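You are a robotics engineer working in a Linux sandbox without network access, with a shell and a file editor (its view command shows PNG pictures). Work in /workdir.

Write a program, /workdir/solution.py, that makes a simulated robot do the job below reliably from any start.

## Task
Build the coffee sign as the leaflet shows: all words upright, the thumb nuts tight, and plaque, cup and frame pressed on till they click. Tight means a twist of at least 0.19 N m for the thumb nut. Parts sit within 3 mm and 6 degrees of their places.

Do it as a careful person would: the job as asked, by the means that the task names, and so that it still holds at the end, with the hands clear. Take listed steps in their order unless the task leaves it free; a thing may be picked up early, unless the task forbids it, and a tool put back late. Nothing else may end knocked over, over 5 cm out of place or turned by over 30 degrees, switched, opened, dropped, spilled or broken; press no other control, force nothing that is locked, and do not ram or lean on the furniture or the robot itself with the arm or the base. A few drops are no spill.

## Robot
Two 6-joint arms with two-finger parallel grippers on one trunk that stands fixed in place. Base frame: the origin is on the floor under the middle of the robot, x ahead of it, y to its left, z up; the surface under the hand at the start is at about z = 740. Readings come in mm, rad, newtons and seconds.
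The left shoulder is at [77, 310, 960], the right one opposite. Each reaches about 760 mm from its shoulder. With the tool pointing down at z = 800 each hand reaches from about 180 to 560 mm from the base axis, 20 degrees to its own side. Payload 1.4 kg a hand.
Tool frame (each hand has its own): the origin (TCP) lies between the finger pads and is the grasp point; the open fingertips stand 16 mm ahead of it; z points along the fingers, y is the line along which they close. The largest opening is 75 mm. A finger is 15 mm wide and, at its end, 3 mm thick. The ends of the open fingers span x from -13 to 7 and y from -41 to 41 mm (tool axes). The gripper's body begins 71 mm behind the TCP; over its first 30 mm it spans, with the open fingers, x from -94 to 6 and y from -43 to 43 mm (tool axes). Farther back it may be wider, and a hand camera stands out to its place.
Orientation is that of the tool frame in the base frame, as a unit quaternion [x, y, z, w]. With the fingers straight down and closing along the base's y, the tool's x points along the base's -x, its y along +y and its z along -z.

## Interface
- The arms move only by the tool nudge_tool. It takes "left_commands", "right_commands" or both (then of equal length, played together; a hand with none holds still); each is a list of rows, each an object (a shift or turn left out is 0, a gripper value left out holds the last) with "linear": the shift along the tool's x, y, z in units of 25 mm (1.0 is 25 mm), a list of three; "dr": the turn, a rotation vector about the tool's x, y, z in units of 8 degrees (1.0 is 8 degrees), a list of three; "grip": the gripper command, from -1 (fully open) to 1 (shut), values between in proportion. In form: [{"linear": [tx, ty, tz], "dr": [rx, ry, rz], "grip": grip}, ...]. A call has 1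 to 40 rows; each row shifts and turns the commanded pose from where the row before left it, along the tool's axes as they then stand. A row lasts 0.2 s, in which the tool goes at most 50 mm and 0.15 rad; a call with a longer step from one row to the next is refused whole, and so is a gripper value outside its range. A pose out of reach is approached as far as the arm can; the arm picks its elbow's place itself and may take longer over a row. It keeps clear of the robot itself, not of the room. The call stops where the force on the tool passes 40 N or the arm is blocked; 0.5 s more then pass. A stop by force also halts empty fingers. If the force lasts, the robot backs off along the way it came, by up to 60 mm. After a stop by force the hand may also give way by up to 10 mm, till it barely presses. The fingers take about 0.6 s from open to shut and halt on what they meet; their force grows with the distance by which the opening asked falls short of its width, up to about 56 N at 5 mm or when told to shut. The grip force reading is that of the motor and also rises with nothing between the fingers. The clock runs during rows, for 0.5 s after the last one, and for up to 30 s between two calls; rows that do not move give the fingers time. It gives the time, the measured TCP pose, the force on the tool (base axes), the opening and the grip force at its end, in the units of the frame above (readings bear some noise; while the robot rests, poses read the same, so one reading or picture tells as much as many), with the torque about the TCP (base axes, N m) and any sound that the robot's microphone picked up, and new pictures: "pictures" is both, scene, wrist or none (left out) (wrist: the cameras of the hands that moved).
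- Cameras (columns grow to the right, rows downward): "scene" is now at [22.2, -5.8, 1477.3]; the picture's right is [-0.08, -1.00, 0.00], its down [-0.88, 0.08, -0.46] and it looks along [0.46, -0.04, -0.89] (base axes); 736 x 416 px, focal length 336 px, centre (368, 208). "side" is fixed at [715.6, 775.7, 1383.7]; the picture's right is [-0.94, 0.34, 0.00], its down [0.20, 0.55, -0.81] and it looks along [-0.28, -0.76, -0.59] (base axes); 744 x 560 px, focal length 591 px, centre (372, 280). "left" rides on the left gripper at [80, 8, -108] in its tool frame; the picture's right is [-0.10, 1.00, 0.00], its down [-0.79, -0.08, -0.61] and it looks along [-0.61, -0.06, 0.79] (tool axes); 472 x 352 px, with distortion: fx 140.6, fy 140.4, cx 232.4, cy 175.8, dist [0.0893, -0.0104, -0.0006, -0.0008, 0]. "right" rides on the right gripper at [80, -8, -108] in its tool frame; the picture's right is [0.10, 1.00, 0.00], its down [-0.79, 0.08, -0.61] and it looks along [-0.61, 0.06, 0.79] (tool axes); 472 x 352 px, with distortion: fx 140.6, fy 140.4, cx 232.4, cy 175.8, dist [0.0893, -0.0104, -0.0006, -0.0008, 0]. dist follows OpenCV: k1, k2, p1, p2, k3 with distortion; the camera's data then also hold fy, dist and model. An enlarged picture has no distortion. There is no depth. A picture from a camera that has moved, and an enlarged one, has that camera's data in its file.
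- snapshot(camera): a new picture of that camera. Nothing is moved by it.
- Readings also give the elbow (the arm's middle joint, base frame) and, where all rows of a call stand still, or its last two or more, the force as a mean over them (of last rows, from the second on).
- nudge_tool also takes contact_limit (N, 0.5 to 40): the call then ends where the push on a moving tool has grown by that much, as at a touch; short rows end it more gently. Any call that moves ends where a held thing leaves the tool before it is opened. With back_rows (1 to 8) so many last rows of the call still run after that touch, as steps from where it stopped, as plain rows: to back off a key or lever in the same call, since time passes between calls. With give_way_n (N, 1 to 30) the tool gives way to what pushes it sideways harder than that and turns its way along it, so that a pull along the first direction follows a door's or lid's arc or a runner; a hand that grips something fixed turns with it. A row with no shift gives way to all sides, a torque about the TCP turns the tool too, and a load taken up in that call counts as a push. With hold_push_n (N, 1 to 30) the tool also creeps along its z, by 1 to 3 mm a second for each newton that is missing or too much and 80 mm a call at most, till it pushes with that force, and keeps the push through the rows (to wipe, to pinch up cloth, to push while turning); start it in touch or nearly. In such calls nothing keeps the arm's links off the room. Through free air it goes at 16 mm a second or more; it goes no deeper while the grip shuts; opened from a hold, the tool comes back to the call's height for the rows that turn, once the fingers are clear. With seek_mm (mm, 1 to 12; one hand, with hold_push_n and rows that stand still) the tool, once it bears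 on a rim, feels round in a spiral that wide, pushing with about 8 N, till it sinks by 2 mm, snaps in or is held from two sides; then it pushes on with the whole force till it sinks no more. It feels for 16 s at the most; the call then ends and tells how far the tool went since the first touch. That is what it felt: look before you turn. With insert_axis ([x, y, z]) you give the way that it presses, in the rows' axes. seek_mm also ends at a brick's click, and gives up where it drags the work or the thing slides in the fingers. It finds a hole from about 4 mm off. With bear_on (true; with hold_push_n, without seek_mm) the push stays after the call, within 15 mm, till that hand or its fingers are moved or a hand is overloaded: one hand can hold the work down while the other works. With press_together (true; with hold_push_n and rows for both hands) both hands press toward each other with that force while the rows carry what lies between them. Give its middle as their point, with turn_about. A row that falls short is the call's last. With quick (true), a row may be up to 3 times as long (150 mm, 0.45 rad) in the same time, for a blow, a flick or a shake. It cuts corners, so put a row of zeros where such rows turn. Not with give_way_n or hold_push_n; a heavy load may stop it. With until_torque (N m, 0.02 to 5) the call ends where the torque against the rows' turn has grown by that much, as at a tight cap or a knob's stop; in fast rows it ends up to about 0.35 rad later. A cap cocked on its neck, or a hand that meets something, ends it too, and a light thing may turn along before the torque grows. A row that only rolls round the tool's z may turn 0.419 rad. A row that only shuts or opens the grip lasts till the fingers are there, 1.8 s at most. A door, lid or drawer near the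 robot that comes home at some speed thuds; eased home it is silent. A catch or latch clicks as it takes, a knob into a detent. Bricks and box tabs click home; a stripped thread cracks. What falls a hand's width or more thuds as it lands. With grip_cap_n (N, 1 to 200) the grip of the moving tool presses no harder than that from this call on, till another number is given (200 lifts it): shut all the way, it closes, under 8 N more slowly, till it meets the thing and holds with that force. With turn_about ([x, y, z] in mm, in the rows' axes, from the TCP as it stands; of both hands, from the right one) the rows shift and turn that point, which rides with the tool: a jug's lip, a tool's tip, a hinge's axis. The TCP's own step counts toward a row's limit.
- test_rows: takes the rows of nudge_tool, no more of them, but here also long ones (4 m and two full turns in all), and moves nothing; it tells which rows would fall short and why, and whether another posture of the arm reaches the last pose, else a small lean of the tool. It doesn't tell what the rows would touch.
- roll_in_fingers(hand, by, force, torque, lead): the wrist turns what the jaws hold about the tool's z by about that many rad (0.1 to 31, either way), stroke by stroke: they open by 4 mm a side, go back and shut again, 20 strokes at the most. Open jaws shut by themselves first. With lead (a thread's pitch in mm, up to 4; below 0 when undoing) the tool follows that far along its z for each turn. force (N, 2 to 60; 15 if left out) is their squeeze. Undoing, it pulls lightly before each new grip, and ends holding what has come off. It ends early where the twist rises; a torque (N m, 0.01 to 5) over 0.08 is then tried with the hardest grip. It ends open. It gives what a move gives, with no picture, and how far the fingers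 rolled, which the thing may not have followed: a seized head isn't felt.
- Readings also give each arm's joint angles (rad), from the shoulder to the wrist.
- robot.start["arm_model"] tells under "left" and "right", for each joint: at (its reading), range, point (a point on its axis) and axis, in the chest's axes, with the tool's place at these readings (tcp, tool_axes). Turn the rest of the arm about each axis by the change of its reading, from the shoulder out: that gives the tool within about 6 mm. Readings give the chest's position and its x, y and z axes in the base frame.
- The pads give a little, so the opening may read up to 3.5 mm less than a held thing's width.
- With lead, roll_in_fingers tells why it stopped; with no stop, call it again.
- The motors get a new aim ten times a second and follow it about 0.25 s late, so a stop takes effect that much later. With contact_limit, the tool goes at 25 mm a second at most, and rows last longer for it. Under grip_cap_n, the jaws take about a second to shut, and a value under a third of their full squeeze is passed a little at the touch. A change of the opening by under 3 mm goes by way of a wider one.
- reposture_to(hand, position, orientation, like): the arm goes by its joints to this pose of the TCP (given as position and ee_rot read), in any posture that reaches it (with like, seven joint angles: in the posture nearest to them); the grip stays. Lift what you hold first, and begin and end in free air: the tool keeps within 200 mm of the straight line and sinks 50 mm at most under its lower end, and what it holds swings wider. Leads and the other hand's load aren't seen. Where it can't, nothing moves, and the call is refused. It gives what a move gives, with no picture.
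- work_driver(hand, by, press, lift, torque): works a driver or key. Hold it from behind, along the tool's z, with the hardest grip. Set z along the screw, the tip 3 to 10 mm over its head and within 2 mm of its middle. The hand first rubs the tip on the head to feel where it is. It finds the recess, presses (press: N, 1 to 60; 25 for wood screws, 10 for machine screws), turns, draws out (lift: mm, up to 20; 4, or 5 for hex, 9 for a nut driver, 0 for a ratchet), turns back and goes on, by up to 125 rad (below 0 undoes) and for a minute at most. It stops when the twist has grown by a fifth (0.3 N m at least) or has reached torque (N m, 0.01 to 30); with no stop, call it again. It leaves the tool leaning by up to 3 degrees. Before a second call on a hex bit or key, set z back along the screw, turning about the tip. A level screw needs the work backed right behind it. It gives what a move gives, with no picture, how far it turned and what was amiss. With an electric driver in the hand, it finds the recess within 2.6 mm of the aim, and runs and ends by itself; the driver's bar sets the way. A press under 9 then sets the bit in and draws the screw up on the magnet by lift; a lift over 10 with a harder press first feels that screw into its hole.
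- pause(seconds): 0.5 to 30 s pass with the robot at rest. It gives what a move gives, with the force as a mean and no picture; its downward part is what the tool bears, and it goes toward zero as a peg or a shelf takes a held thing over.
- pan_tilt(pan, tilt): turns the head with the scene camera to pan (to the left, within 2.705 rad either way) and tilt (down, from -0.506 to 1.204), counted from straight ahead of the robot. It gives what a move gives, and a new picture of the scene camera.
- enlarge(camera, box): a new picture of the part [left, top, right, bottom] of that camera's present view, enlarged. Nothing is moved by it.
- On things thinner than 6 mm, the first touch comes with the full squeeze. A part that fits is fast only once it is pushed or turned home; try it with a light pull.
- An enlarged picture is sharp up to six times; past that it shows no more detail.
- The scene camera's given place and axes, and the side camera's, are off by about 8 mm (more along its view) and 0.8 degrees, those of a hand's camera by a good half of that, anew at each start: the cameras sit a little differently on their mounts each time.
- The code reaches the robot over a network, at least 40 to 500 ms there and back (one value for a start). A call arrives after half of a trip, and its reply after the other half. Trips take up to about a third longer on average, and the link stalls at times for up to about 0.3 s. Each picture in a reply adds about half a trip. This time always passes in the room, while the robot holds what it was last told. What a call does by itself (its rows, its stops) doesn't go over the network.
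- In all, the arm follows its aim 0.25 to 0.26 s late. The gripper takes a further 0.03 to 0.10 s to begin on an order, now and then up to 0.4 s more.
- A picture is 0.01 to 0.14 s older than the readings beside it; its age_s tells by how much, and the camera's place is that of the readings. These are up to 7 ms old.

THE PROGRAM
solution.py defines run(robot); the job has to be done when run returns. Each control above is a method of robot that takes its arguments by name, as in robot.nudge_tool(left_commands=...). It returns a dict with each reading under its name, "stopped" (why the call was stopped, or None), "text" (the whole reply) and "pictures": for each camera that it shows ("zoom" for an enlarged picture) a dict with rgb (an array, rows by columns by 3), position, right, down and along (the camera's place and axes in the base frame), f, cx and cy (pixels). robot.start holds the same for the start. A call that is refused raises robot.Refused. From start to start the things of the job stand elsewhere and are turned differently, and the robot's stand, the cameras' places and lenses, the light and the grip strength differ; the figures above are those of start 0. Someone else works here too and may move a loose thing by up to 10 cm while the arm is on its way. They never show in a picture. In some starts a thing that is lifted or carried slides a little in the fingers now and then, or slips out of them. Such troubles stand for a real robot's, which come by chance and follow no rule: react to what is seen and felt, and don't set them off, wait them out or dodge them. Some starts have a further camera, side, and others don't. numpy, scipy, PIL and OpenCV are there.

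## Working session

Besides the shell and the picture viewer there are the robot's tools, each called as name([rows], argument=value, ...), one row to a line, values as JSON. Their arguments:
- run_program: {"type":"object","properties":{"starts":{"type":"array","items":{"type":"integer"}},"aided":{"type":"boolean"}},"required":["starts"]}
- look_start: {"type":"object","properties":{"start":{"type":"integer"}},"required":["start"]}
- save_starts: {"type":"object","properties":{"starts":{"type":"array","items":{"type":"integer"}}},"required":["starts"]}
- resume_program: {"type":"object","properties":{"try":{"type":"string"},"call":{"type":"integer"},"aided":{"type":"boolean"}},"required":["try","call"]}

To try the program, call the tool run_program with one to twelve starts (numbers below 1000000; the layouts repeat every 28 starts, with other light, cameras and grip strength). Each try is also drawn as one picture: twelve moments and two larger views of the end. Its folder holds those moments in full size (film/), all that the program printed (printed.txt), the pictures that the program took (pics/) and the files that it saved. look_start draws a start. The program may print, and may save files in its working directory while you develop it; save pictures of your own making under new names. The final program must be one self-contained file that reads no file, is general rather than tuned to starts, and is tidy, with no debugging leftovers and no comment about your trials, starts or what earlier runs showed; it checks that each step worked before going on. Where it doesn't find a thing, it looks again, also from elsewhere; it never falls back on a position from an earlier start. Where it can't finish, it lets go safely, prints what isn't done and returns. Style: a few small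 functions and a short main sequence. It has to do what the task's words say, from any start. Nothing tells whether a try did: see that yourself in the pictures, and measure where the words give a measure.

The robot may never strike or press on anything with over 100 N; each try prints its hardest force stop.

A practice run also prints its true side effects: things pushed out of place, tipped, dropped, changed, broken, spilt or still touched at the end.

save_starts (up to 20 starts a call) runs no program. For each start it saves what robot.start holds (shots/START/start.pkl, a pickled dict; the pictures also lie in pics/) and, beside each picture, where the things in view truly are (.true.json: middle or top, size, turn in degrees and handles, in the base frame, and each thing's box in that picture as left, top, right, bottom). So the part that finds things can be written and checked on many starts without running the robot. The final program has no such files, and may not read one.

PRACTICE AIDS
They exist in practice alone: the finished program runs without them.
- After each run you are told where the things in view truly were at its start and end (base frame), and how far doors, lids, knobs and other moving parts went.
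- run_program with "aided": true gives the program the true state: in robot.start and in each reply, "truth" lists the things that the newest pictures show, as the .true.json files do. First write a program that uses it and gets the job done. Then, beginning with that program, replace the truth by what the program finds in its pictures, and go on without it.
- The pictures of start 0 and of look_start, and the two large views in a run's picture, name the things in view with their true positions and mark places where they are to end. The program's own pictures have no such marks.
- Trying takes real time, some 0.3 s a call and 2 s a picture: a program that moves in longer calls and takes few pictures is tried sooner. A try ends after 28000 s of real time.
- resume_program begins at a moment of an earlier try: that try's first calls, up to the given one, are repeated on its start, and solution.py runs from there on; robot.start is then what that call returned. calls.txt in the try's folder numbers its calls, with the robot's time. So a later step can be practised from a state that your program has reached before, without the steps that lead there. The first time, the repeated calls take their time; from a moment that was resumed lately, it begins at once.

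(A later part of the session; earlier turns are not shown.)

```bash
cd /workdir && cat src/r_build.py src/z_main.py
```

```text
# ---------------------------------------------------------------- building

TIGHT = 0.4     # N m as read, well over the twist asked for even with the joints' friction in the reading


def line_up(bench, arm, seat, height):
    """Brings the held part exactly over its seat."""
    part = arm.held
    look_at_load(bench, arm)
    for _ in range(5):
        arm.settle(raised(seat.pose, height) @ inv(part.local))
        look_at_load(bench, arm)
        miss = offsets(part, raised(seat.pose, height))
        note(" miss", tw(inv(raised(seat.pose, height)) @ part.pose))  #DEV
        if length(miss[:, :2].mean(0)) < 0.55 and length(miss[:, :2]).max() < 1.0 and abs(miss[:, 2]).max() < 2.2:
            break


def way_in(part, seat):
    """Which way, and how far, a part that rests on its pins has to slide; a short rail slips off a long one downhill."""
    miss = offsets(part, seat)
    way = -np.average(miss[:, :2], axis=0, weights=np.exp(miss[:, 2] / 2))
    if part.shape is SHORT_RAIL and np.ptp(miss[:, 2]) > 4:
        way = way / 2 + unit(part.pose[:2, 2])
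    return way + 0.4 * unit(way)


def lower(bench, arm, seat, depth, force, allowed):
    """Pushes the held part down to an allowed height over its seat, sliding it where it sticks; tells if it got there."""
    part = arm.held
    for retry in range(3):
        if retry:
            slide(arm, way_in(part, seat.pose))
        push(arm, depth, force)
        look_at_load(bench, arm)
        note(" depth", tw(inv(seat.pose) @ part.pose), offsets(part, seat.pose)[:, 2].max())  #DEV
        if offsets(part, seat.pose)[:, 2].max() < allowed or "snap" in arm.heard:
            return True
    return False


def insert(bench, arm, seat):
    """Lines the held part up and lowers it over its pins; tells whether it went on, and else lifts it off."""
    part = arm.held
    entry = {TAG: STUD_TOP, NUT: STUD_TOP, SHORT_RAIL: BOARD_TOP + THICK}.get(part.shape, PEG_TOP) - seat.local[2, 3]
    line_up(bench, arm, seat, entry + 3)
    stages = {TAG: [(9, 7, entry - 3), (entry + 6, 7, 3.5)], NUT: [(18, 5, 3)]}.get(part.shape, [(entry + 24, 14, 5)])
    if all(lower(bench, arm, seat, *stage) for stage in stages):
        return True
    arm.glide(raised(arm.tool.pose, entry + 8 - offsets(part, seat.pose)[:, 2].min()), pace=3)
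    return False


def place(bench, part):
    """Sets a loose part on its pins and lets go of it."""
    arm, seat = fetch(bench, part)
    bench.visit(arm, hovering(seat.pose @ inv(part.local)))
    arm.heard = ""
    if not any(insert(bench, arm, seat) for _ in range(4)):
        raise Failure(f"the {part.name} does not go on its pins")
    if offsets(part, seat.pose)[:, 2].max() < -4 and part.shape is NUT:
        raise Failure(f"the {part.name} does not catch the thread")
    part.parent, part.local, part.clicked = bench.board, seat.local, "snap" in arm.heard
    withdraw(arm, GRIPS[part.shape].opening)
    if bench.look(arm, {bench.board: sliding(2, 2)}).support(part) < SEEN and not part.clicked:
        part.parent = None
        raise Failure(f"the {part.name} did not stay on its seat")


def press_home(bench, part):
    """Presses on a part over each of its pegs, which click one by one, and again if one of them pops out."""
    for _ in range(3):
        heard = ""
        for presses in OVER_PEGS[part.shape]:
            arm, number = cheapest(bench, part, grip_costs(bench, part, part.pose, presses))
            reach_for(bench, part, arm, presses.poses[number], 0)
            arm.heard = ""
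            push(arm, 36, 24)
            withdraw(arm, 0)
            heard += arm.heard
            part.clicked |= "snap" in heard
        if part.clicked and "pop" not in heard:
            return
    raise Failure(f"the {part.name} does not click home")


def turn_nut(arm, axis, grip, sweep):
    """Turns a gripped nut clockwise. Returns the angle reached and whether it is tight.

    Once the nut resists, the hand turns slowly and bears down, so that the board doesn't turn along.
    """
    angle, torques = 0, []
    while angle < sweep - DEG:
        if 0 < len(torques) < 5 or sum(torques[-2:]) > 0.25:
            angle += 3 * DEG
            arm.follow([arm.aim_for(axis @ flat(0, 0, -angle, -min(0.6 * len(torques), 8)) @ grip)])
            torques.append(arm.torque[2])
            if sum(torques[-2:]) > 2 * TIGHT or sum(torques[-5:]) > 4.1 * TIGHT:
                note("  tight", angle / DEG, np.array(torques))  #DEV
                return angle, True
        elif arm.follow(arc(arm, axis, grip, angle, sweep, 0.1), until_torque=0.15):
            angle = sweep
        else:
            angle, torques = sweep / 2 - yaw_of(flat(0, 0, sweep / 2) @ inv(axis) @ arm.tool.pose @ inv(grip)), [0]
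    note("  turned", arm.torque, arm.force, np.array(torques))  #DEV
    return angle, False


def arc(arm, axis, grip, start, end, step):
    angles = np.linspace(start, end, int(abs(end - start) / step) + 2)[1:]
    return [arm.aim_for(axis @ flat(0, 0, -angle, 0) @ grip) for angle in angles]


def tighten(bench, nut):
    """Screws a nut down its stud, stroke by stroke, till it is tight."""
    arm, grip, sweep = best_stroke(bench, nut)
    note("tighten", nut.name, arm.hand, sweep / DEG, np.arcsin(grip[2, 0]) / DEG)  #DEV
    stud, yaw, width = nut.seats[0, :2, 3], yaw_of(nut.pose), GRIPS[NUT].width
    bench.visit(arm, raised(nut.pose @ grip, 25))
    arm.open_to(width + 17)
    for _ in range(int(70 / sweep)):
        before = nut.local
        try:
            bench.look(arm, {nut: spread((0.2, 0.2, 1.5), (0.5, 0.5, 3)), bench.board: sliding(3, 3)})
            before = flat(*stud, yaw_of(before), np.clip(nut.local[2, 3], BOARD_TOP + TAG_THICK + 0.5, STUD_TOP))
        finally:
            nut.local = before
        note(" nut", nut.local[2, 3], tw(bench.board.pose)[[0, 1, 5]])  #DEV
        axis, height = flat(*nut.pose[:2, 3], yaw, nut.pose[2, 3]), nut.local[2, 3]
        arm.settle(axis @ grip, 0.8)
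        grasp(nut, arm, width)
        angle, tight = turn_nut(arm, raised(axis, -2 if height > THREAD_TOP - 1.5 else 0), grip, sweep)
        if tight and height < (BOARD_TOP + TAG_THICK + THREAD_TOP) / 2:
            return withdraw(arm, width + 17)
        arm.open_to(width + 17)
        arm.trim(1)
        arm.follow(arc(arm, raised(axis, 1), grip, angle, 0, 0.14))
        if tight:
            break
    raise Failure(f"the {nut.name} does not run down its stud")


def install(bench, part):
    if part.parent is None:
        place(bench, part)
    if part.shape is not TAG:
        (tighten if part.shape is NUT else press_home)(bench, part)
    part.done = True


def regroup(bench):
    """After a mishap: lifts the hands clear, finds everything again and lays down what a hand still holds."""
    for arm in bench.arms:
        if arm.held and abs(arm.opening - GRIPS[arm.held.shape].width) < 5:
            arm.trim(1)
            arm.glide(hovering(arm.tool.pose), pace=5)
        elif not arm.parked:
            if arm.held:
                arm.held.parent = None
            withdraw(arm, arm.opening + SPARE_OPENING)
    survey(bench)
    for arm in bench.arms:
        if arm.held:
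            there = seat_costs(bench, arm.held).min(0)
            here = np.full(there.shape, BLOCKED)
            here[bench.arms.index(arm), arm.grip] = 0
            lay_down(bench, arm, stopover(bench, arm.held, here, there)[2])
            survey(bench)


def attempt(bench, step, *arguments, tries=5):
    """Does a step, regrouping after each mishap; tells whether it came off."""
    for retry in range(tries):
        try:
            if retry:
                regroup(bench)
            if bench.board not in bench.things:
                raise Failure("the board was not found")
            step(bench, *arguments)
            mark(bench)  #DEV
            return True
        except (Failure, bench.robot.Refused) as mishap:
            note("MISHAP", mishap)  #DEV
            mark(bench)  #DEV
            print(f"Mishap: {mishap}.")
    return False


def build(bench):
    survey(bench)
    if all(attempt(bench, Bench.calibrate, arm) for arm in reversed(bench.arms)):
        attempt(bench, draw_board_in)
        for part in bench.parts:
            if not attempt(bench, install, part):
                break


def run(robot):
    robot = watched(robot)  #DEV
    bench = Bench(robot)
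    for step in (build, regroup):
        try:
            step(bench)
        except (Failure, robot.Refused) as mishap:
            print(f"Mishap: {mishap}.")
    left = [part.name for part in bench.parts if not part.done]
    print(f"Not done: {', '.join(left)}." if left else "The sign is built.")
```

```bash
cd /workdir && cat src/p_act.py
```

```text
# ---------------------------------------------------------------- handling

ROLL = -78 * DEG    # as near to a quarter turn as the hand gets without touching the table


def reach_for(bench, thing, arm, grip, opening):
    """Looks at a thing from just above it, and lowers the fingers to their place on it."""
    note("reach", thing.name, arm.hand, tw(thing.pose)[[0, 1, 5]], grip[:2, 3], np.arcsin(grip[2, 0]) / DEG)  #DEV
    bench.visit(arm, hovering(thing.pose @ grip))
    arm.open_to(opening)
    bench.look(arm, {thing.parent or thing: sliding(2, 3)})
    arm.settle(raised(thing.pose @ grip, 17), 1.0)
    arm.glide(thing.pose @ grip, pace=3)


def grasp(thing, arm, width):
    arm.open_to(0)
    note(" gripped", float(arm.opening), arm.force)  #DEV
    if not width - 4 < arm.opening < width + 1.5:
        raise Failure(f"the fingers missed the {thing.name}")


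def pick_up(bench, part, costs):
    """Lifts a part by the cheapest of its grips. Returns the arm that holds it."""
    grips = GRIPS[part.shape]
    arm, arm.grip = cheapest(bench, part, costs)
    grip = grips.poses[arm.grip]
    reach_for(bench, part, arm, grip, grips.opening)
    arm.grasp = untwist(twist(inv(arm.tool.pose) @ part.pose @ grip) * (1, 0, 1, 0, 1, 0)) @ inv(grip)
    grasp(part, arm, grips.width)
    arm.held, part.parent, part.local = part, arm.tool, arm.grasp
    arm.glide(hovering(arm.tool.pose))
    return arm


def withdraw(arm, opening):
    """Opens the fingers where they are and lifts them clear."""
    arm.held = None
    arm.open_to(opening)
    arm.trim(0.5)
    arm.glide(hovering(arm.tool.pose))


def look_at_load(bench, arm, over_board=True):
    """Looks how the held part sits between the pads, along which it may have slid."""
    part, axes = arm.held, adjoint(inv(arm.grasp) @ pose((0, 0, 10)))
    part.local = arm.grasp
    doubts = {part: axes @ spread((1.2, 0.4, 0.8), (0.4, 2.5, 0.4)) @ axes.T}
    if over_board:
        corners = apply(part.pose, part.shape.corners)
        bench.look(arm, doubts | {bench.board: sliding(1.5, 1)}, corners if part.shape in (NUT, CUP) else None, corners)
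    else:
        bench.look(arm, doubts)
    note("  in hand", tw(part.local @ inv(arm.grasp)))  #DEV
    if length(offsets(part, arm.tool.pose @ arm.grasp)).max() > 2.5:
        arm.grasp = part.local


def offsets(part, target):
    """How far each corner of a part is from where it would be at a target pose."""
    return apply(part.pose, part.shape.corners) - apply(target, part.shape.corners)


def push(arm, depth, force):
    """Lowers the tool step by step, by a depth at most, till it bears with a force, and eases off."""
    start, height, idle = arm.aim, arm.read[2, 3], arm.force[2]
    for above, below in itertools.pairwise(np.linspace(0, depth, int(depth / 3.5) + 2)):
        went = arm.follow([raised(start, -step) for step in np.linspace(above, below, 4)[1:]])
        if not went or (arm.force[2] - idle > force and arm.read[2, 3] > height - below + 1):
            break
    note("  pushed", below, idle, arm.force, (arm.read - start)[:3, 3])  #DEV
    if went and arm.force[2] - idle > 4:
        arm.follow([raised(start, arm.read[2, 3] - height)] * 2)


def slide(arm, way):
    """Eases the tool sideways, bearing down a little, till it has gone this way or sinks."""
    start, step = arm.read, np.r_[unit(way), -0.15]
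    for count in range(1, 16):
        arm.follow([pose(step) @ arm.aim])
        gone = (arm.read - start)[:3, 3]
        note("   slid", gone, arm.force)  #DEV
        if gone[:2] @ unit(way) > length(way) or gone[2] < -1.5:
            break
    arm.follow([pose((*(-0.5 * count * step[:2]), 0)) @ arm.aim])


def lay_down(bench, arm, spot):
    part = arm.held
    note("put", part.name, tw(spot)[[0, 1, 5]])  #DEV
    bench.visit(arm, hovering(spot @ inv(part.local)))
    with contextlib.suppress(Failure):
        look_at_load(bench, arm, over_board=False)
    arm.settle(raised(spot @ inv(arm.grasp), 7), 1.0)
    push(arm, 9, 8)
    part.parent, part.local = None, spot
    withdraw(arm, GRIPS[part.shape].opening)


def carry(bench, part, costs, spot):
    """Takes a part to another place on the table."""
    arm = pick_up(bench, part, costs)
    lay_down(bench, arm, spot)
    bench.look(arm, {part: sliding(2, 3)})


def clear_way(bench, thing, goal):
    """Carries off the loose parts that lie where a thing is going to be slid."""
    lane, board = np.zeros(MAP_SIZE, np.uint8), goal if thing is bench.board else bench.board.pose
    stamp(lane, np.vstack([apply(thing.pose, thing.shape.corners), apply(goal, 1.1 * thing.shape.corners)]), 1)
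    for part in bench.loose():
        if part is not thing and lane[cells(apply(part.pose, part.shape.points))].any():
            there = 3 * reach_costs(bench, GRIPS[part.shape], board @ part.seats).min(0)
            carry(bench, part, *stopover(bench, part, grip_costs(bench, part, part.pose), there, lane)[1:])


def rake(bench, part):
    """Slides a part that no hand can grasp to where one can."""
    arm, grip, goal = best_rake(bench, part)
    clear_way(bench, part, goal)
    reach_for(bench, part, arm, grip, 0)
    note("rake", tw(arm.tool.pose)[:3], np.arcsin(grip[2, 1]) / DEG, (goal @ grip)[:3, 3])  #DEV
    arm.glide(goal @ grip, pace=4)
    note("  ended", tw(arm.tool.pose)[:3], arm.force)  #DEV
    withdraw(arm, 0)
    survey(bench)


def roll_over(bench, nut):
    """Rolls a tumbled nut back by a quarter turn, about the line between the pads; makes room for that first."""
    tipped = pose(turn=(ROLL, 0, 0))
    tipped = raised(tipped, -apply(tipped, nut.shape.corners)[:, 2].min())
    there = BLOCKED * np.array([abs(tool[0, 1]) < 0.99 or apply(tool, hand_points(NUT_WIDTH))[:, 2].min() < 1
                                for tool in tipped @ GRIPS[nut.shape].poses])
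    here = grip_costs(bench, nut, nut.pose)
    note("roll", SHAPE_NAMES()[nut.shape], here.min(), (here + there).min())  #DEV
    if (here + there).min() > 10:
        return carry(bench, nut, *stopover(bench, nut, here, there)[1:])
    _, costs, spot = stopover(bench, nut, here + there, there, tipped=tipped)
    lay_down(bench, pick_up(bench, nut, costs), spot)
    survey(bench)


def fetch(bench, part):
    """Gets a part into a hand, held so that it can go on one of its seats. Returns the arm and that seat."""
    twins = bench.loose(part.shape) if part.shape is not TAG else []
    heres, theres = [grip_costs(bench, t, t.pose) for t in twins], [seat_costs(bench, t).min(0) for t in twins]
    reassign(twins, [[min((here + there).min(), 30) for here in heres] for there in theres])
    for _ in range(9):
        if part not in bench.things:
            raise Failure(f"the {part.name} was not found")
        here, there = grip_costs(bench, part, part.pose), seat_costs(bench, part)
        direct = here + there.min(0)
        note("fetch", part.name, here.min(), there.min(), direct.min())  #DEV
        if here.min() >= BLOCKED:
            rake(bench, part)
            continue
        if part.shape is not part.upright:
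            roll_over(bench, part)
            continue
        if direct.min() > here.min() + there.min() + 5:
            total, first_leg, spot = stopover(bench, part, here, there.min(0))
            note(" stopover", total)  #DEV
            if total + 5 < direct.min():
                carry(bench, part, first_leg, spot)
                continue
        arm = pick_up(bench, part, direct)
        return arm, Body(part.seats[there[:, bench.arms.index(arm), arm.grip].argmin()], parent=bench.board)
    raise Failure(f"the {part.name} cannot be held as its seat needs")


def draw_board_in(bench):
    """Pulls a far board by one of its pins to where the hands can work on it upright."""
    board = bench.board
    excess = apply(board.pose, (0, 12, 0))[0] - WORK_DISTANCE
    if excess < 35:
        return
    goal = pose((-excess, 0, 0)) @ board.pose
    clear_way(bench, board, goal)
    handle = min(HANDLES, key=lambda grips: (board.pose @ grips.poses[0])[0, 3])
    arm, number = cheapest(bench, board, grip_costs(bench, board, board.pose, handle) + reach_costs(bench, handle, goal))
    reach_for(bench, board, arm, handle.poses[number], handle.opening)
    grasp(board, arm, handle.width)
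    end = goal @ handle.poses[number]
    arm.glide(end, pace=4)
    arm.glide(pose((*np.clip((end - arm.tool.pose)[:2, 3], -30, 30), 0)) @ end, pace=4)     # the soft arm lags
    note(" drawn", tw(arm.tool.pose)[:3] - end[:3, 3], arm.force, float(arm.opening))  #DEV
    arm.glide(arm.tool.pose)
    withdraw(arm, 20)
    survey(bench)
```

```bash
cd /workdir && cat src/a_geom.py src/b_shape.py src/c_kit.py src/d_fit.py
```

```text
"""Builds the coffee tag sign: tags, thumb nuts, plaque, cup and frame, in the leaflet's order.

Everything is located by fitting the edges of simple solid models to enlarged pictures.
Lengths are in mm, angles in rad, poses are 4 x 4 matrices.
"""
import contextlib
import itertools

import cv2
import numpy as np
from scipy import linalg, ndimage, optimize
from scipy.spatial import ConvexHull
from scipy.spatial.transform import Rotation

DEG = np.pi / 180
TABLE = 740.0


class Failure(Exception):
    """A step did not work."""


# ---------------------------------------------------------------- poses

def pose(shift=(0, 0, 0), turn=(0, 0, 0)):
    T = np.eye(4)
    T[:3, :3] = Rotation.from_rotvec(turn).as_matrix()
    T[:3, 3] = shift
    return T


def flat(x, y, yaw=0.0, z=TABLE):
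    return pose((x, y, z), (0, 0, yaw))


def inv(T):
    return np.linalg.inv(T)


def twist(T):
    """A pose as six numbers: its shift and its rotation vector."""
    return np.r_[T[:3, 3], Rotation.from_matrix(T[:3, :3]).as_rotvec()]


def untwist(six):
    return pose(six[:3], six[3:])


def between(start, end, shift, turn):
    """Poses that lead straight from one to another in steps of at most this shift and turn."""
    way = twist(inv(start) @ end)
    count = int(max(length(way[:3]) / shift, length(way[3:]) / turn)) + 1
    return [start @ untwist(way * (k + 1) / count) for k in range(count)]


def apply(T, points):
    return np.asarray(points, float) @ T[:3, :3].T + T[:3, 3]


def raised(T, height):
    return pose((0, 0, height)) @ T


def yaw_of(T):
    return np.arctan2(T[1, 0], T[0, 0])


def adjoint(T):
    """Takes a small motion from the axes of a pose to the axes that the pose is given in."""
    R = T[:3, :3]
    return np.block([[R, np.cross(T[:3, 3], R.T).T], [0 * R, R]])


def unit(v):
    return v / (np.linalg.norm(v, axis=-1, keepdims=True) + 1e-12)


def length(v):
    return np.linalg.norm(v, axis=-1)


# ---------------------------------------------------------------- solid models

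WARM, DARK, LIGHT, PLAIN, FINGER = range(5)     # how a surface differs from what is seen behind it


def circle(x, y, radius, corners=16):
    angles = np.arange(corners) * 2 * np.pi / corners
    return np.c_[x + radius * np.cos(angles), y + radius * np.sin(angles)]


def rectangle(x0, x1, y0, y1):
    return np.array([(x0, y0), (x1, y0), (x1, y1), (x0, y1)], float)


def prism(outline, *heights):
    return np.array([(x, y, z) for z in heights for x, y in outline], float)


def hull_edges(corners):
    """The edges of a convex solid: both ends and the normals of the two faces that meet there."""
    hull = ConvexHull(corners)
    for face, neighbours in enumerate(hull.neighbors):
        for k, other in enumerate(neighbours):
            normals = hull.equations[[face, other], :3]
            if face < other and normals[0] @ normals[1] < 0.9999:
                yield (*corners[np.delete(hull.simplices[face], k)], *normals[np.argsort(-normals[:, 2])])


def hole_edges(centre, radius, turn=(0, 0, 0)):
    """The edges round a hole that opens upward, or as it is turned."""
    mouth = pose(centre, turn)
    rim = apply(mouth, prism(circle(0, 0, radius, 24), 0))
    for a, b in zip(rim, np.roll(rim, 1, axis=0)):
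        yield a, b, mouth[:3, 2], unit(centre - (a + b) / 2)


class Shape:
    """Convex solids, each given as (corners, shade), with round holes; keeps points along their edges."""

    def __init__(self, solids, holes=(), spacing=2.0):
        edges = [(edge, shade, k) for k, (corners, shade) in enumerate(solids) for edge in hull_edges(corners)]
        edges += [(edge, LIGHT, -1) for hole in holes for edge in hole_edges(*hole)]
        rows = []
        for (a, b, upper, lower), shade, k in edges:
            count = max(1, round(length(b - a) / spacing))
            rows += [np.r_[a + (b - a) * (i + 0.5) / count, (b - a) / count, upper, lower, shade, k]
                     for i in range(count)]
        rows = np.array(rows)
        self.points, self.steps, self.upper, self.lower = np.split(rows[:, :12], 4, axis=1)
        self.shade, self.solid = rows[:, 12:].T.astype(int)
        self.solids = [corners for corners, _ in solids]
        self.faces = [np.unique(ConvexHull(corners).equations.round(5), axis=0) for corners in self.solids]
        self.corners = np.vstack(self.solids)
        self.outline = self.corners[ConvexHull(self.corners[:, :2]).vertices, :2]

    def hides(self, eye, points, margin):
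        """Which points lie behind the shape, grown by the margin, as seen from the eye."""
        hidden = np.zeros(len(points), bool)
        rays = eye - points
        for corners, faces in zip(self.solids, self.faces):
            middle = corners.mean(0)
            near = np.flatnonzero(length(np.cross(middle - points, unit(rays)))
                                  < length(corners - middle).max() + 2 * abs(margin))
            gap = points[near] @ faces[:, :3].T + faces[:, 3] - margin
            rate = rays[near] @ faces[:, :3].T + 1e-9
            enter = np.where(rate < 0, -gap / rate, 0).max(1, initial=0)
            leave = np.where(rate > 0, -gap / rate, 1).min(1, initial=1)
            hidden[near] |= enter < leave
        return hidden

    def edges_seen(self, eye):
        """The edge points that show from the eye, and whether each lies on the shape's outline."""
        rays = eye - self.points
        upper, lower = (rays * self.upper).sum(1) > 0, (rays * self.lower).sum(1) > 0
        sharp = (self.upper * self.lower).sum(1) < 0.5
        seen = np.flatnonzero((upper != lower) | (upper & sharp))
        beside = self.points[seen] + (0.7, 0.7, -0.15) * unit(self.upper[seen] + self.lower[seen])
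        seen = seen[np.where(self.solid[seen] < 0, upper[seen], ~self.hides(eye, beside, -0.05))]
        return seen, (upper != lower)[seen]


# ---------------------------------------------------------------- the kit

BOARD_TOP, PEG_TOP, THREAD_TOP, STUD_TOP = 14.0, 21.5, 31.0, 37.0
TAG_THICK, THICK, NUT_WIDTH = 10.4, 13.6, 25.1
STUDS = [(x, 57.0) for x in (-78.0, 0, 78.0)]
TAG_PEGS = [(x, -20.0) for x, _ in STUDS]
SNAP_PEGS = ([(sx * 100.0, sy * 92.7) for sx in (-1, 1) for sy in (-1, 1)]
             + [(sx * 132.7, sy * 55.0) for sx in (-1, 1) for sy in (-1, 1)]
             + [(-77.0, -62.0), (13.0, -62.0), (71.0, -60.0), (85.0, -60.0)])
TAG_HOLE = 38.0


def pin(x, y, top, radius, tip):
    return np.r_[prism(circle(x, y, radius), BOARD_TOP, top - 1.7), prism(circle(x, y, tip), top)], WARM


def nut_shape(quarters):
    """A thumb nut as it rests when rolled by some quarter turns about its x axis, along which it has two flats."""
    roll = np.array([quarters * np.pi / 2, 0, 0])
    rest = pose((0, 0, NUT_WIDTH / 2 if quarters % 2 else THICK / 2), roll) @ flat(0, 0, 15 * DEG, -THICK / 2)
    solids = [prism(circle(0, 0, 13, 12), 3.8, THICK), prism(circle(0, 0, 6.8), 0, 3.8)]
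    holes = [(apply(rest, (0, 0, THICK)), 3.35, roll), (rest[:3, 3], 3.35, roll + (np.pi, 0, 0))]
    return Shape([(apply(rest, corners), LIGHT) for corners in solids[:1 + quarters]], holes[:1 + quarters], 1.5)


BOARD = Shape([(prism(rectangle(-140, 140, -100, 100), 0, BOARD_TOP), DARK)]
              + [pin(x, y, STUD_TOP, 3.0, 2.0) for x, y in STUDS]
              + [pin(x, y, BOARD_TOP + 5.5, 2.88, 1.4) for x, y in TAG_PEGS]
              + [pin(x, y, PEG_TOP, 2.88, 1.4) for x, y in SNAP_PEGS], spacing=4.0)
TAG = Shape([(prism([(-28, -54), (28, -54), (28, 30), (12, 54), (-12, 54), (-28, 30)], 0, TAG_THICK), WARM)],
            holes=[((0, TAG_HOLE, TAG_THICK), 3.55)])
NUT, NUT_ON_RIM, NUT_UPSIDE_DOWN = (nut_shape(quarters) for quarters in range(3))
PLAQUE = Shape([(prism(rectangle(-68, 68, -12, 12), 0, THICK), LIGHT)])
CUP = Shape([(prism(rectangle(-14, 14, -11, 11), 0, THICK), WARM),
             (prism(rectangle(-19.4, 19.4, -15, -11), 0, THICK), WARM),
             (prism(circle(18.6, 2, 7.3, 24), 0, THICK), WARM)], holes=[((18.6, 2, THICK), 4.0)], spacing=1.5)
LONG_RAIL = Shape([(prism(rectangle(-140, 140, -7.45, 7.45), 0, 14), WARM)], spacing=2.5)
SHORT_RAIL = Shape([(prism(rectangle(-84.7, 84.7, -7.45, 7.45), 0, 14), WARM)], spacing=2.5)


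def seats(x, y, yaws=(0,), z=BOARD_TOP):
    return np.array([flat(x, y, yaw * DEG, z) for yaw in yaws])


# The parts in the leaflet's order: name, shape, and the poses on the board that are right for it.
WORDS = dict(zip(("CO", "FF", "EE"), STUDS))
PARTS = [*((f"{word} tag", TAG, seats(x, y - TAG_HOLE)) for word, (x, y) in WORDS.items()),
         *((f"{word} nut", NUT, seats(x, y, range(0, 360, 30), THREAD_TOP)) for word, (x, y) in WORDS.items()),
         ("cup", CUP, seats(78, -60)),
         ("plaque", PLAQUE, seats(-32, -62)),
         ("upper rail", LONG_RAIL, seats(0, 92.7, (0, 180))),
         ("lower rail", LONG_RAIL, seats(0, -92.7, (0, 180))),
         ("left rail", SHORT_RAIL, seats(-132.7, 0, (90, -90))),
         ("right rail", SHORT_RAIL, seats(132.7, 0, (90, -90)))]
PLAQUE_INK = [(23, 0.5), (-28, 3), (-8, -1), (3, -4.5), (-49, -5)]      # printed spots whose opposites are blank


# ---------------------------------------------------------------- fitting models to pictures

class Body:
    """Something with a pose, relative to its parent if it has one, and maybe with a shape."""

    def __init__(self, local, shape=None, parent=None, name=""):
        self.local, self.shape, self.parent, self.name = local, shape, parent, name

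    @property
    def pose(self):
        return self.local if self.parent is None else self.parent.pose @ self.local

    def attach(self, parent):
        self.local, self.parent = (self.pose if parent is None else inv(parent.pose) @ self.pose), parent

    def rides_on(self, other):
        return self is other or (self.parent is not None and self.parent.rides_on(other))


def restore_poses(poses):
    for body, local in poses.items():
        body.local = local


def camera_pose(picture):
    T = np.eye(4)
    T[:3, :3] = Rotation.from_matrix(np.c_[picture["right"], picture["down"], picture["along"]]).as_matrix()
    T[:3, 3] = picture["position"]
    return T


def sample(image, pixels):
    """The image's values at a two-dimensional array of pixel positions."""
    return cv2.remap(image, pixels.astype(np.float32), None, cv2.INTER_LINEAR, borderMode=cv2.BORDER_REPLICATE)


class View:
    """An undistorted picture together with the body of the camera that took it."""

    def __init__(self, picture, camera):
        self.camera, self.f, self.screens = camera, picture["f"], []
        self.centre = np.array([picture["cx"], picture["cy"]]) - 0.5
        self.image = cv2.GaussianBlur(np.float32(picture["rgb"]), (0, 0), 0.7)
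        self.size = np.array(self.image.shape[1::-1])

    def project(self, points):
        p = apply(inv(self.camera.pose), points)
        return self.f * p[..., :2] / np.maximum(p[..., 2:], 1e-3) + self.centre

    def contains(self, pixels, border=4):
        return ((pixels > border) & (pixels < self.size - 1 - border)).all(-1)


def warmth(colour):
    return np.log((colour[..., 0] + 12) / (colour[..., 2] + 12))


def lightness(colour):
    return np.log(colour.mean(-1) + 12)


class Trace:
    """A body's visible edge points in one view, each with the picture's edges that lie across it."""

    def __init__(self, view, body, others):
        self.view, self.body = view, body
        shape, T, eye = body.shape, body.pose, view.camera.pose[:3, 3]
        seen, outer = shape.edges_seen(apply(inv(T), eye))
        points = apply(T, shape.points[seen])
        keep = view.contains(view.project(points))
        for other in others:
            if other is not body and keep.any():
                back = inv(other.pose)
                keep[keep] = ~other.shape.hides(apply(back, eye), apply(back, points[keep]), 0.4)
        seen, outer, points = seen[keep], outer[keep], points[keep]
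        self.seen, self.pixels = seen, view.project(points)
        along = view.project(points + shape.steps[seen] @ T[:3, :3].T) - self.pixels
        self.span = np.minimum(length(along), 8)
        outward = np.where(outer[:, None] & (shape.solid[seen, None] >= 0),
                           shape.lower[seen] + shape.upper[seen], shape.lower[seen])
        outward = view.project(points + 0.1 * outward @ T[:3, :3].T) - self.pixels
        self.across = unit(along) @ np.array([[0, 1], [-1, 0]])
        self.across *= np.where((self.across * outward).sum(1) < 0, -1, 1)[:, None]
        self.span *= np.where(shape.shade[seen] == DARK, np.where(shape.points[seen, 2] < 1, 0.1, 0.5), 1)
        self.span *= outer | (shape.shade[seen] != FINGER)
        self.shade = np.where(outer | (shape.solid[seen] < 0), shape.shade[seen], PLAIN)

    def find_edges(self, reach):
        """Sets offsets and merits: where the strongest few edges cross each point's normal, and how good they are."""
        steps = np.arange(-reach, reach + 1.0)
        line = self.pixels[:, None] + steps[:, None] * self.across[:, None]
        side = (self.across @ np.array([[0, 1.2], [-1.2, 0]]))[:, None]
        colour = sum(sample(self.view.image, line + k * side) for k in (-1, 0, 1)) / 3
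        slope = length(np.gradient(colour, axis=1))
        inner, outer = np.roll(colour, 2, axis=1), np.roll(colour, -2, axis=1)
        warmer, lighter = warmth(inner) - warmth(outer), lightness(inner) - lightness(outer)
        if (self.shade == WARM).any():
            usual = np.median(warmth(colour[self.shade == WARM, reach - 3]))
            warmer = np.minimum(warmer, warmth(inner) - usual + 0.25)
        cue = np.choose(self.shade[:, None],
                        [warmer / 0.08, 0.7 - lighter, np.maximum(lighter, warmer) / 0.08, 0.7 + lighter, 1])
        contrast = (slope - np.minimum(np.roll(slope, 3, axis=1), np.roll(slope, -3, axis=1))) / (length(colour) + 40)
        merit = contrast ** 2 / (contrast ** 2 + 0.03 ** 2) * np.clip(cue, 0.15, 1)
        merit *= (slope == ndimage.maximum_filter1d(slope, 5, axis=1)) & (abs(steps) < reach - 1)
        before, after = np.roll(slope, 1, axis=1), np.roll(slope, -1, axis=1)
        fine = np.clip(0.5 * (after - before) / np.maximum(2 * slope - before - after, 1e-6), -0.5, 0.5)
        best = np.argsort(-merit, axis=1)[:, :5]
        self.offsets = np.take_along_axis(steps + fine, best, axis=1)
        self.merits = np.take_along_axis(merit, best, axis=1)

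    def points(self):
        return apply(self.body.pose, self.body.shape.points[self.seen])

    def match(self, blur):
        """For each point the distance to its likeliest edge (px), and the belief that it has one."""
        moved = ((self.view.project(self.points()) - self.pixels) * self.across).sum(1)
        gaps = self.offsets - moved[:, None]
        odds = self.merits * np.exp(-0.5 * (gaps / blur) ** 2)
        best = np.arange(len(gaps)), odds.argmax(1)
        return gaps[best], odds[best] / (odds[best] + 0.15) * 1.15

    def slopes(self, mover, way):
        """How far each point goes along a way in the picture (px) for each of a body's six small motions."""
        sign = self.body.rides_on(mover) - self.view.camera.rides_on(mover)
        if not sign:
            return np.zeros((len(way), 6))
        camera, points = self.view.camera.pose, self.points()
        p = apply(inv(camera), points)
        pull = np.c_[way, -(way * p[:, :2]).sum(1) / p[:, 2]] * self.view.f / p[:, 2:]
        pull = pull @ camera[:3, :3].T @ mover.pose[:3, :3]
        return sign * np.c_[pull, np.cross(apply(inv(mover.pose), points), pull)]


def traces_of(views, bodies, screens):
    traces = [Trace(view, body, [*bodies, *screens, *view.screens]) for view in views for body in bodies]
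    return [trace for trace in traces if len(trace.seen)]


def search(view, bodies, mover, doubt, screens=()):
    """Coarse alignment: tries many poses of one body and keeps that whose outlines part the colours best."""
    traces = [t for t in traces_of([view], bodies, screens) if t.body.rides_on(mover) != view.camera.rides_on(mover)]
    if not traces:
        return
    pixels, across, shade, span = (np.concatenate([getattr(t, key) for t in traces])
                                   for key in ("pixels", "across", "shade", "span"))
    flow = np.stack([np.vstack([t.slopes(mover, way + 0 * t.pixels) for t in traces]) for way in np.eye(2)], 1)
    random, root = np.random.default_rng(0), np.linalg.cholesky(doubt)
    odds = span * (shade != PLAIN) + 1e-6
    some = random.choice(len(odds), 250, p=odds / odds.sum())
    fields = np.dstack([warmth(view.image), lightness(view.image)])
    tries = random.normal(size=(4000, 6)) * 1.3
    for blur in (8, 8, 5, 5, 3, 3, 2, 1.5):
        soft = cv2.GaussianBlur(fields, (0, 0), blur)
        moved = pixels[some] + np.einsum("pak,tk->tpa", flow[some] @ root, tries, optimize=True)
        steps = sample(soft, moved - blur * across[some]) - sample(soft, moved + blur * across[some])
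        steps = np.tanh((steps * np.float32([(8, 0), (0, -4), (6, 4), (0, 0), (0, 4)])[shade[some]]).sum(2))
        scores = np.where(shade[some] == FINGER, abs(steps), steps).mean(1) - 0.004 * (tries ** 2).sum(1)
        best = tries[np.argsort(-scores)[:60]]
        parents, plus, minus = best[random.integers(len(best), size=(3, 1200))]
        tries = np.r_[best, parents + (plus - minus) * random.uniform(0, 0.7, (1200, 1))]
    mover.local = mover.local @ untwist(root @ best[0])


class Fit:
    """Moves the free bodies till the models' edges lie on the pictures' edges.

    free gives each body that may move the covariance (in its own axes) of its present pose;
    screens only hide things; reach is how far off the edges may be at first (px).
    """

    def __init__(self, views, bodies, free, screens=(), reach=12):
        self.free = list(free)
        self.priors = [body.local.copy() for body in free]
        self.information = self.firmness = linalg.block_diag(*map(inv, free.values()))
        blur = reach / 2
        while True:
            self.traces = traces_of(views, bodies, screens)
            for trace in self.traces:
                trace.find_edges(int(2.5 * blur) + 4)
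            for shrink in (1, 1, 0.8, 0.65, 0.5) if free else ():
                self.step(max(blur * shrink, 0.8))
            if blur <= 1.5:
                break
            blur = max(blur / 2.5, 1.0)

    def step(self, blur):
        drift = np.concatenate([twist(inv(prior) @ body.local) for prior, body in zip(self.priors, self.free)])
        self.information, pull = self.firmness, -self.firmness @ drift
        for trace in self.traces:
            gaps, belief = trace.match(blur)
            slopes = np.hstack([trace.slopes(body, trace.across) for body in self.free])
            weighted = slopes.T * belief * trace.span / (8 * blur ** 2)
            self.information, pull = self.information + weighted @ slopes, pull + weighted @ gaps
        for body, six in zip(self.free, np.linalg.solve(self.information, pull).reshape(-1, 6)):
            body.local = body.local @ untwist(six)

    def support(self, body):
        """The share of the visible edges of a body, and of what rides on it, that the pictures confirm."""
        traces = [t for t in self.traces if t.body.rides_on(body)]
        return sum(t.match(1.0)[1] @ t.span for t in traces) / (sum(t.span.sum() for t in traces) + 10)

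    def quality(self, body):
        """Half the support, half how much of the body's outline has the right colours, its sides counting alike."""
        shares = np.zeros((2, 4))
        for t in self.traces:
            if t.body.rides_on(body):
                x, y, _ = (body.shape.upper + body.shape.lower)[t.seen].T
                sides, spans = (np.arctan2(y, x) * 2 / np.pi).round().astype(int) % 4, t.span * (t.shade != PLAIN)
                shares += np.bincount(sides, spans * (t.match(1.2)[1] > 0.75), 4), np.bincount(sides, spans, 4)
        return (self.support(body) + np.average(shares[0] / (shares[1] + 1), weights=np.clip(shares[1], 1, 20))) / 2

    def extent(self, body):
        """How long a body's visible edges are in the pictures (px)."""
        return sum(t.span.sum() for t in self.traces if t.body is body)

    def covariance(self, body):
        k = 6 * self.free.index(body)
        return np.linalg.inv(self.information)[k:k + 6, k:k + 6]


def spread(shift, turn):
    """The covariance of a pose that may be off by so many mm and degrees."""
    return np.diag(np.r_[np.ones(3) * shift, np.ones(3) * turn * DEG] ** 2)


def sliding(shift, turn):
    """The spread of a thing that lies flat on the table."""
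    return spread((shift, shift, 0.001), (0.0001, 0.0001, turn))
```

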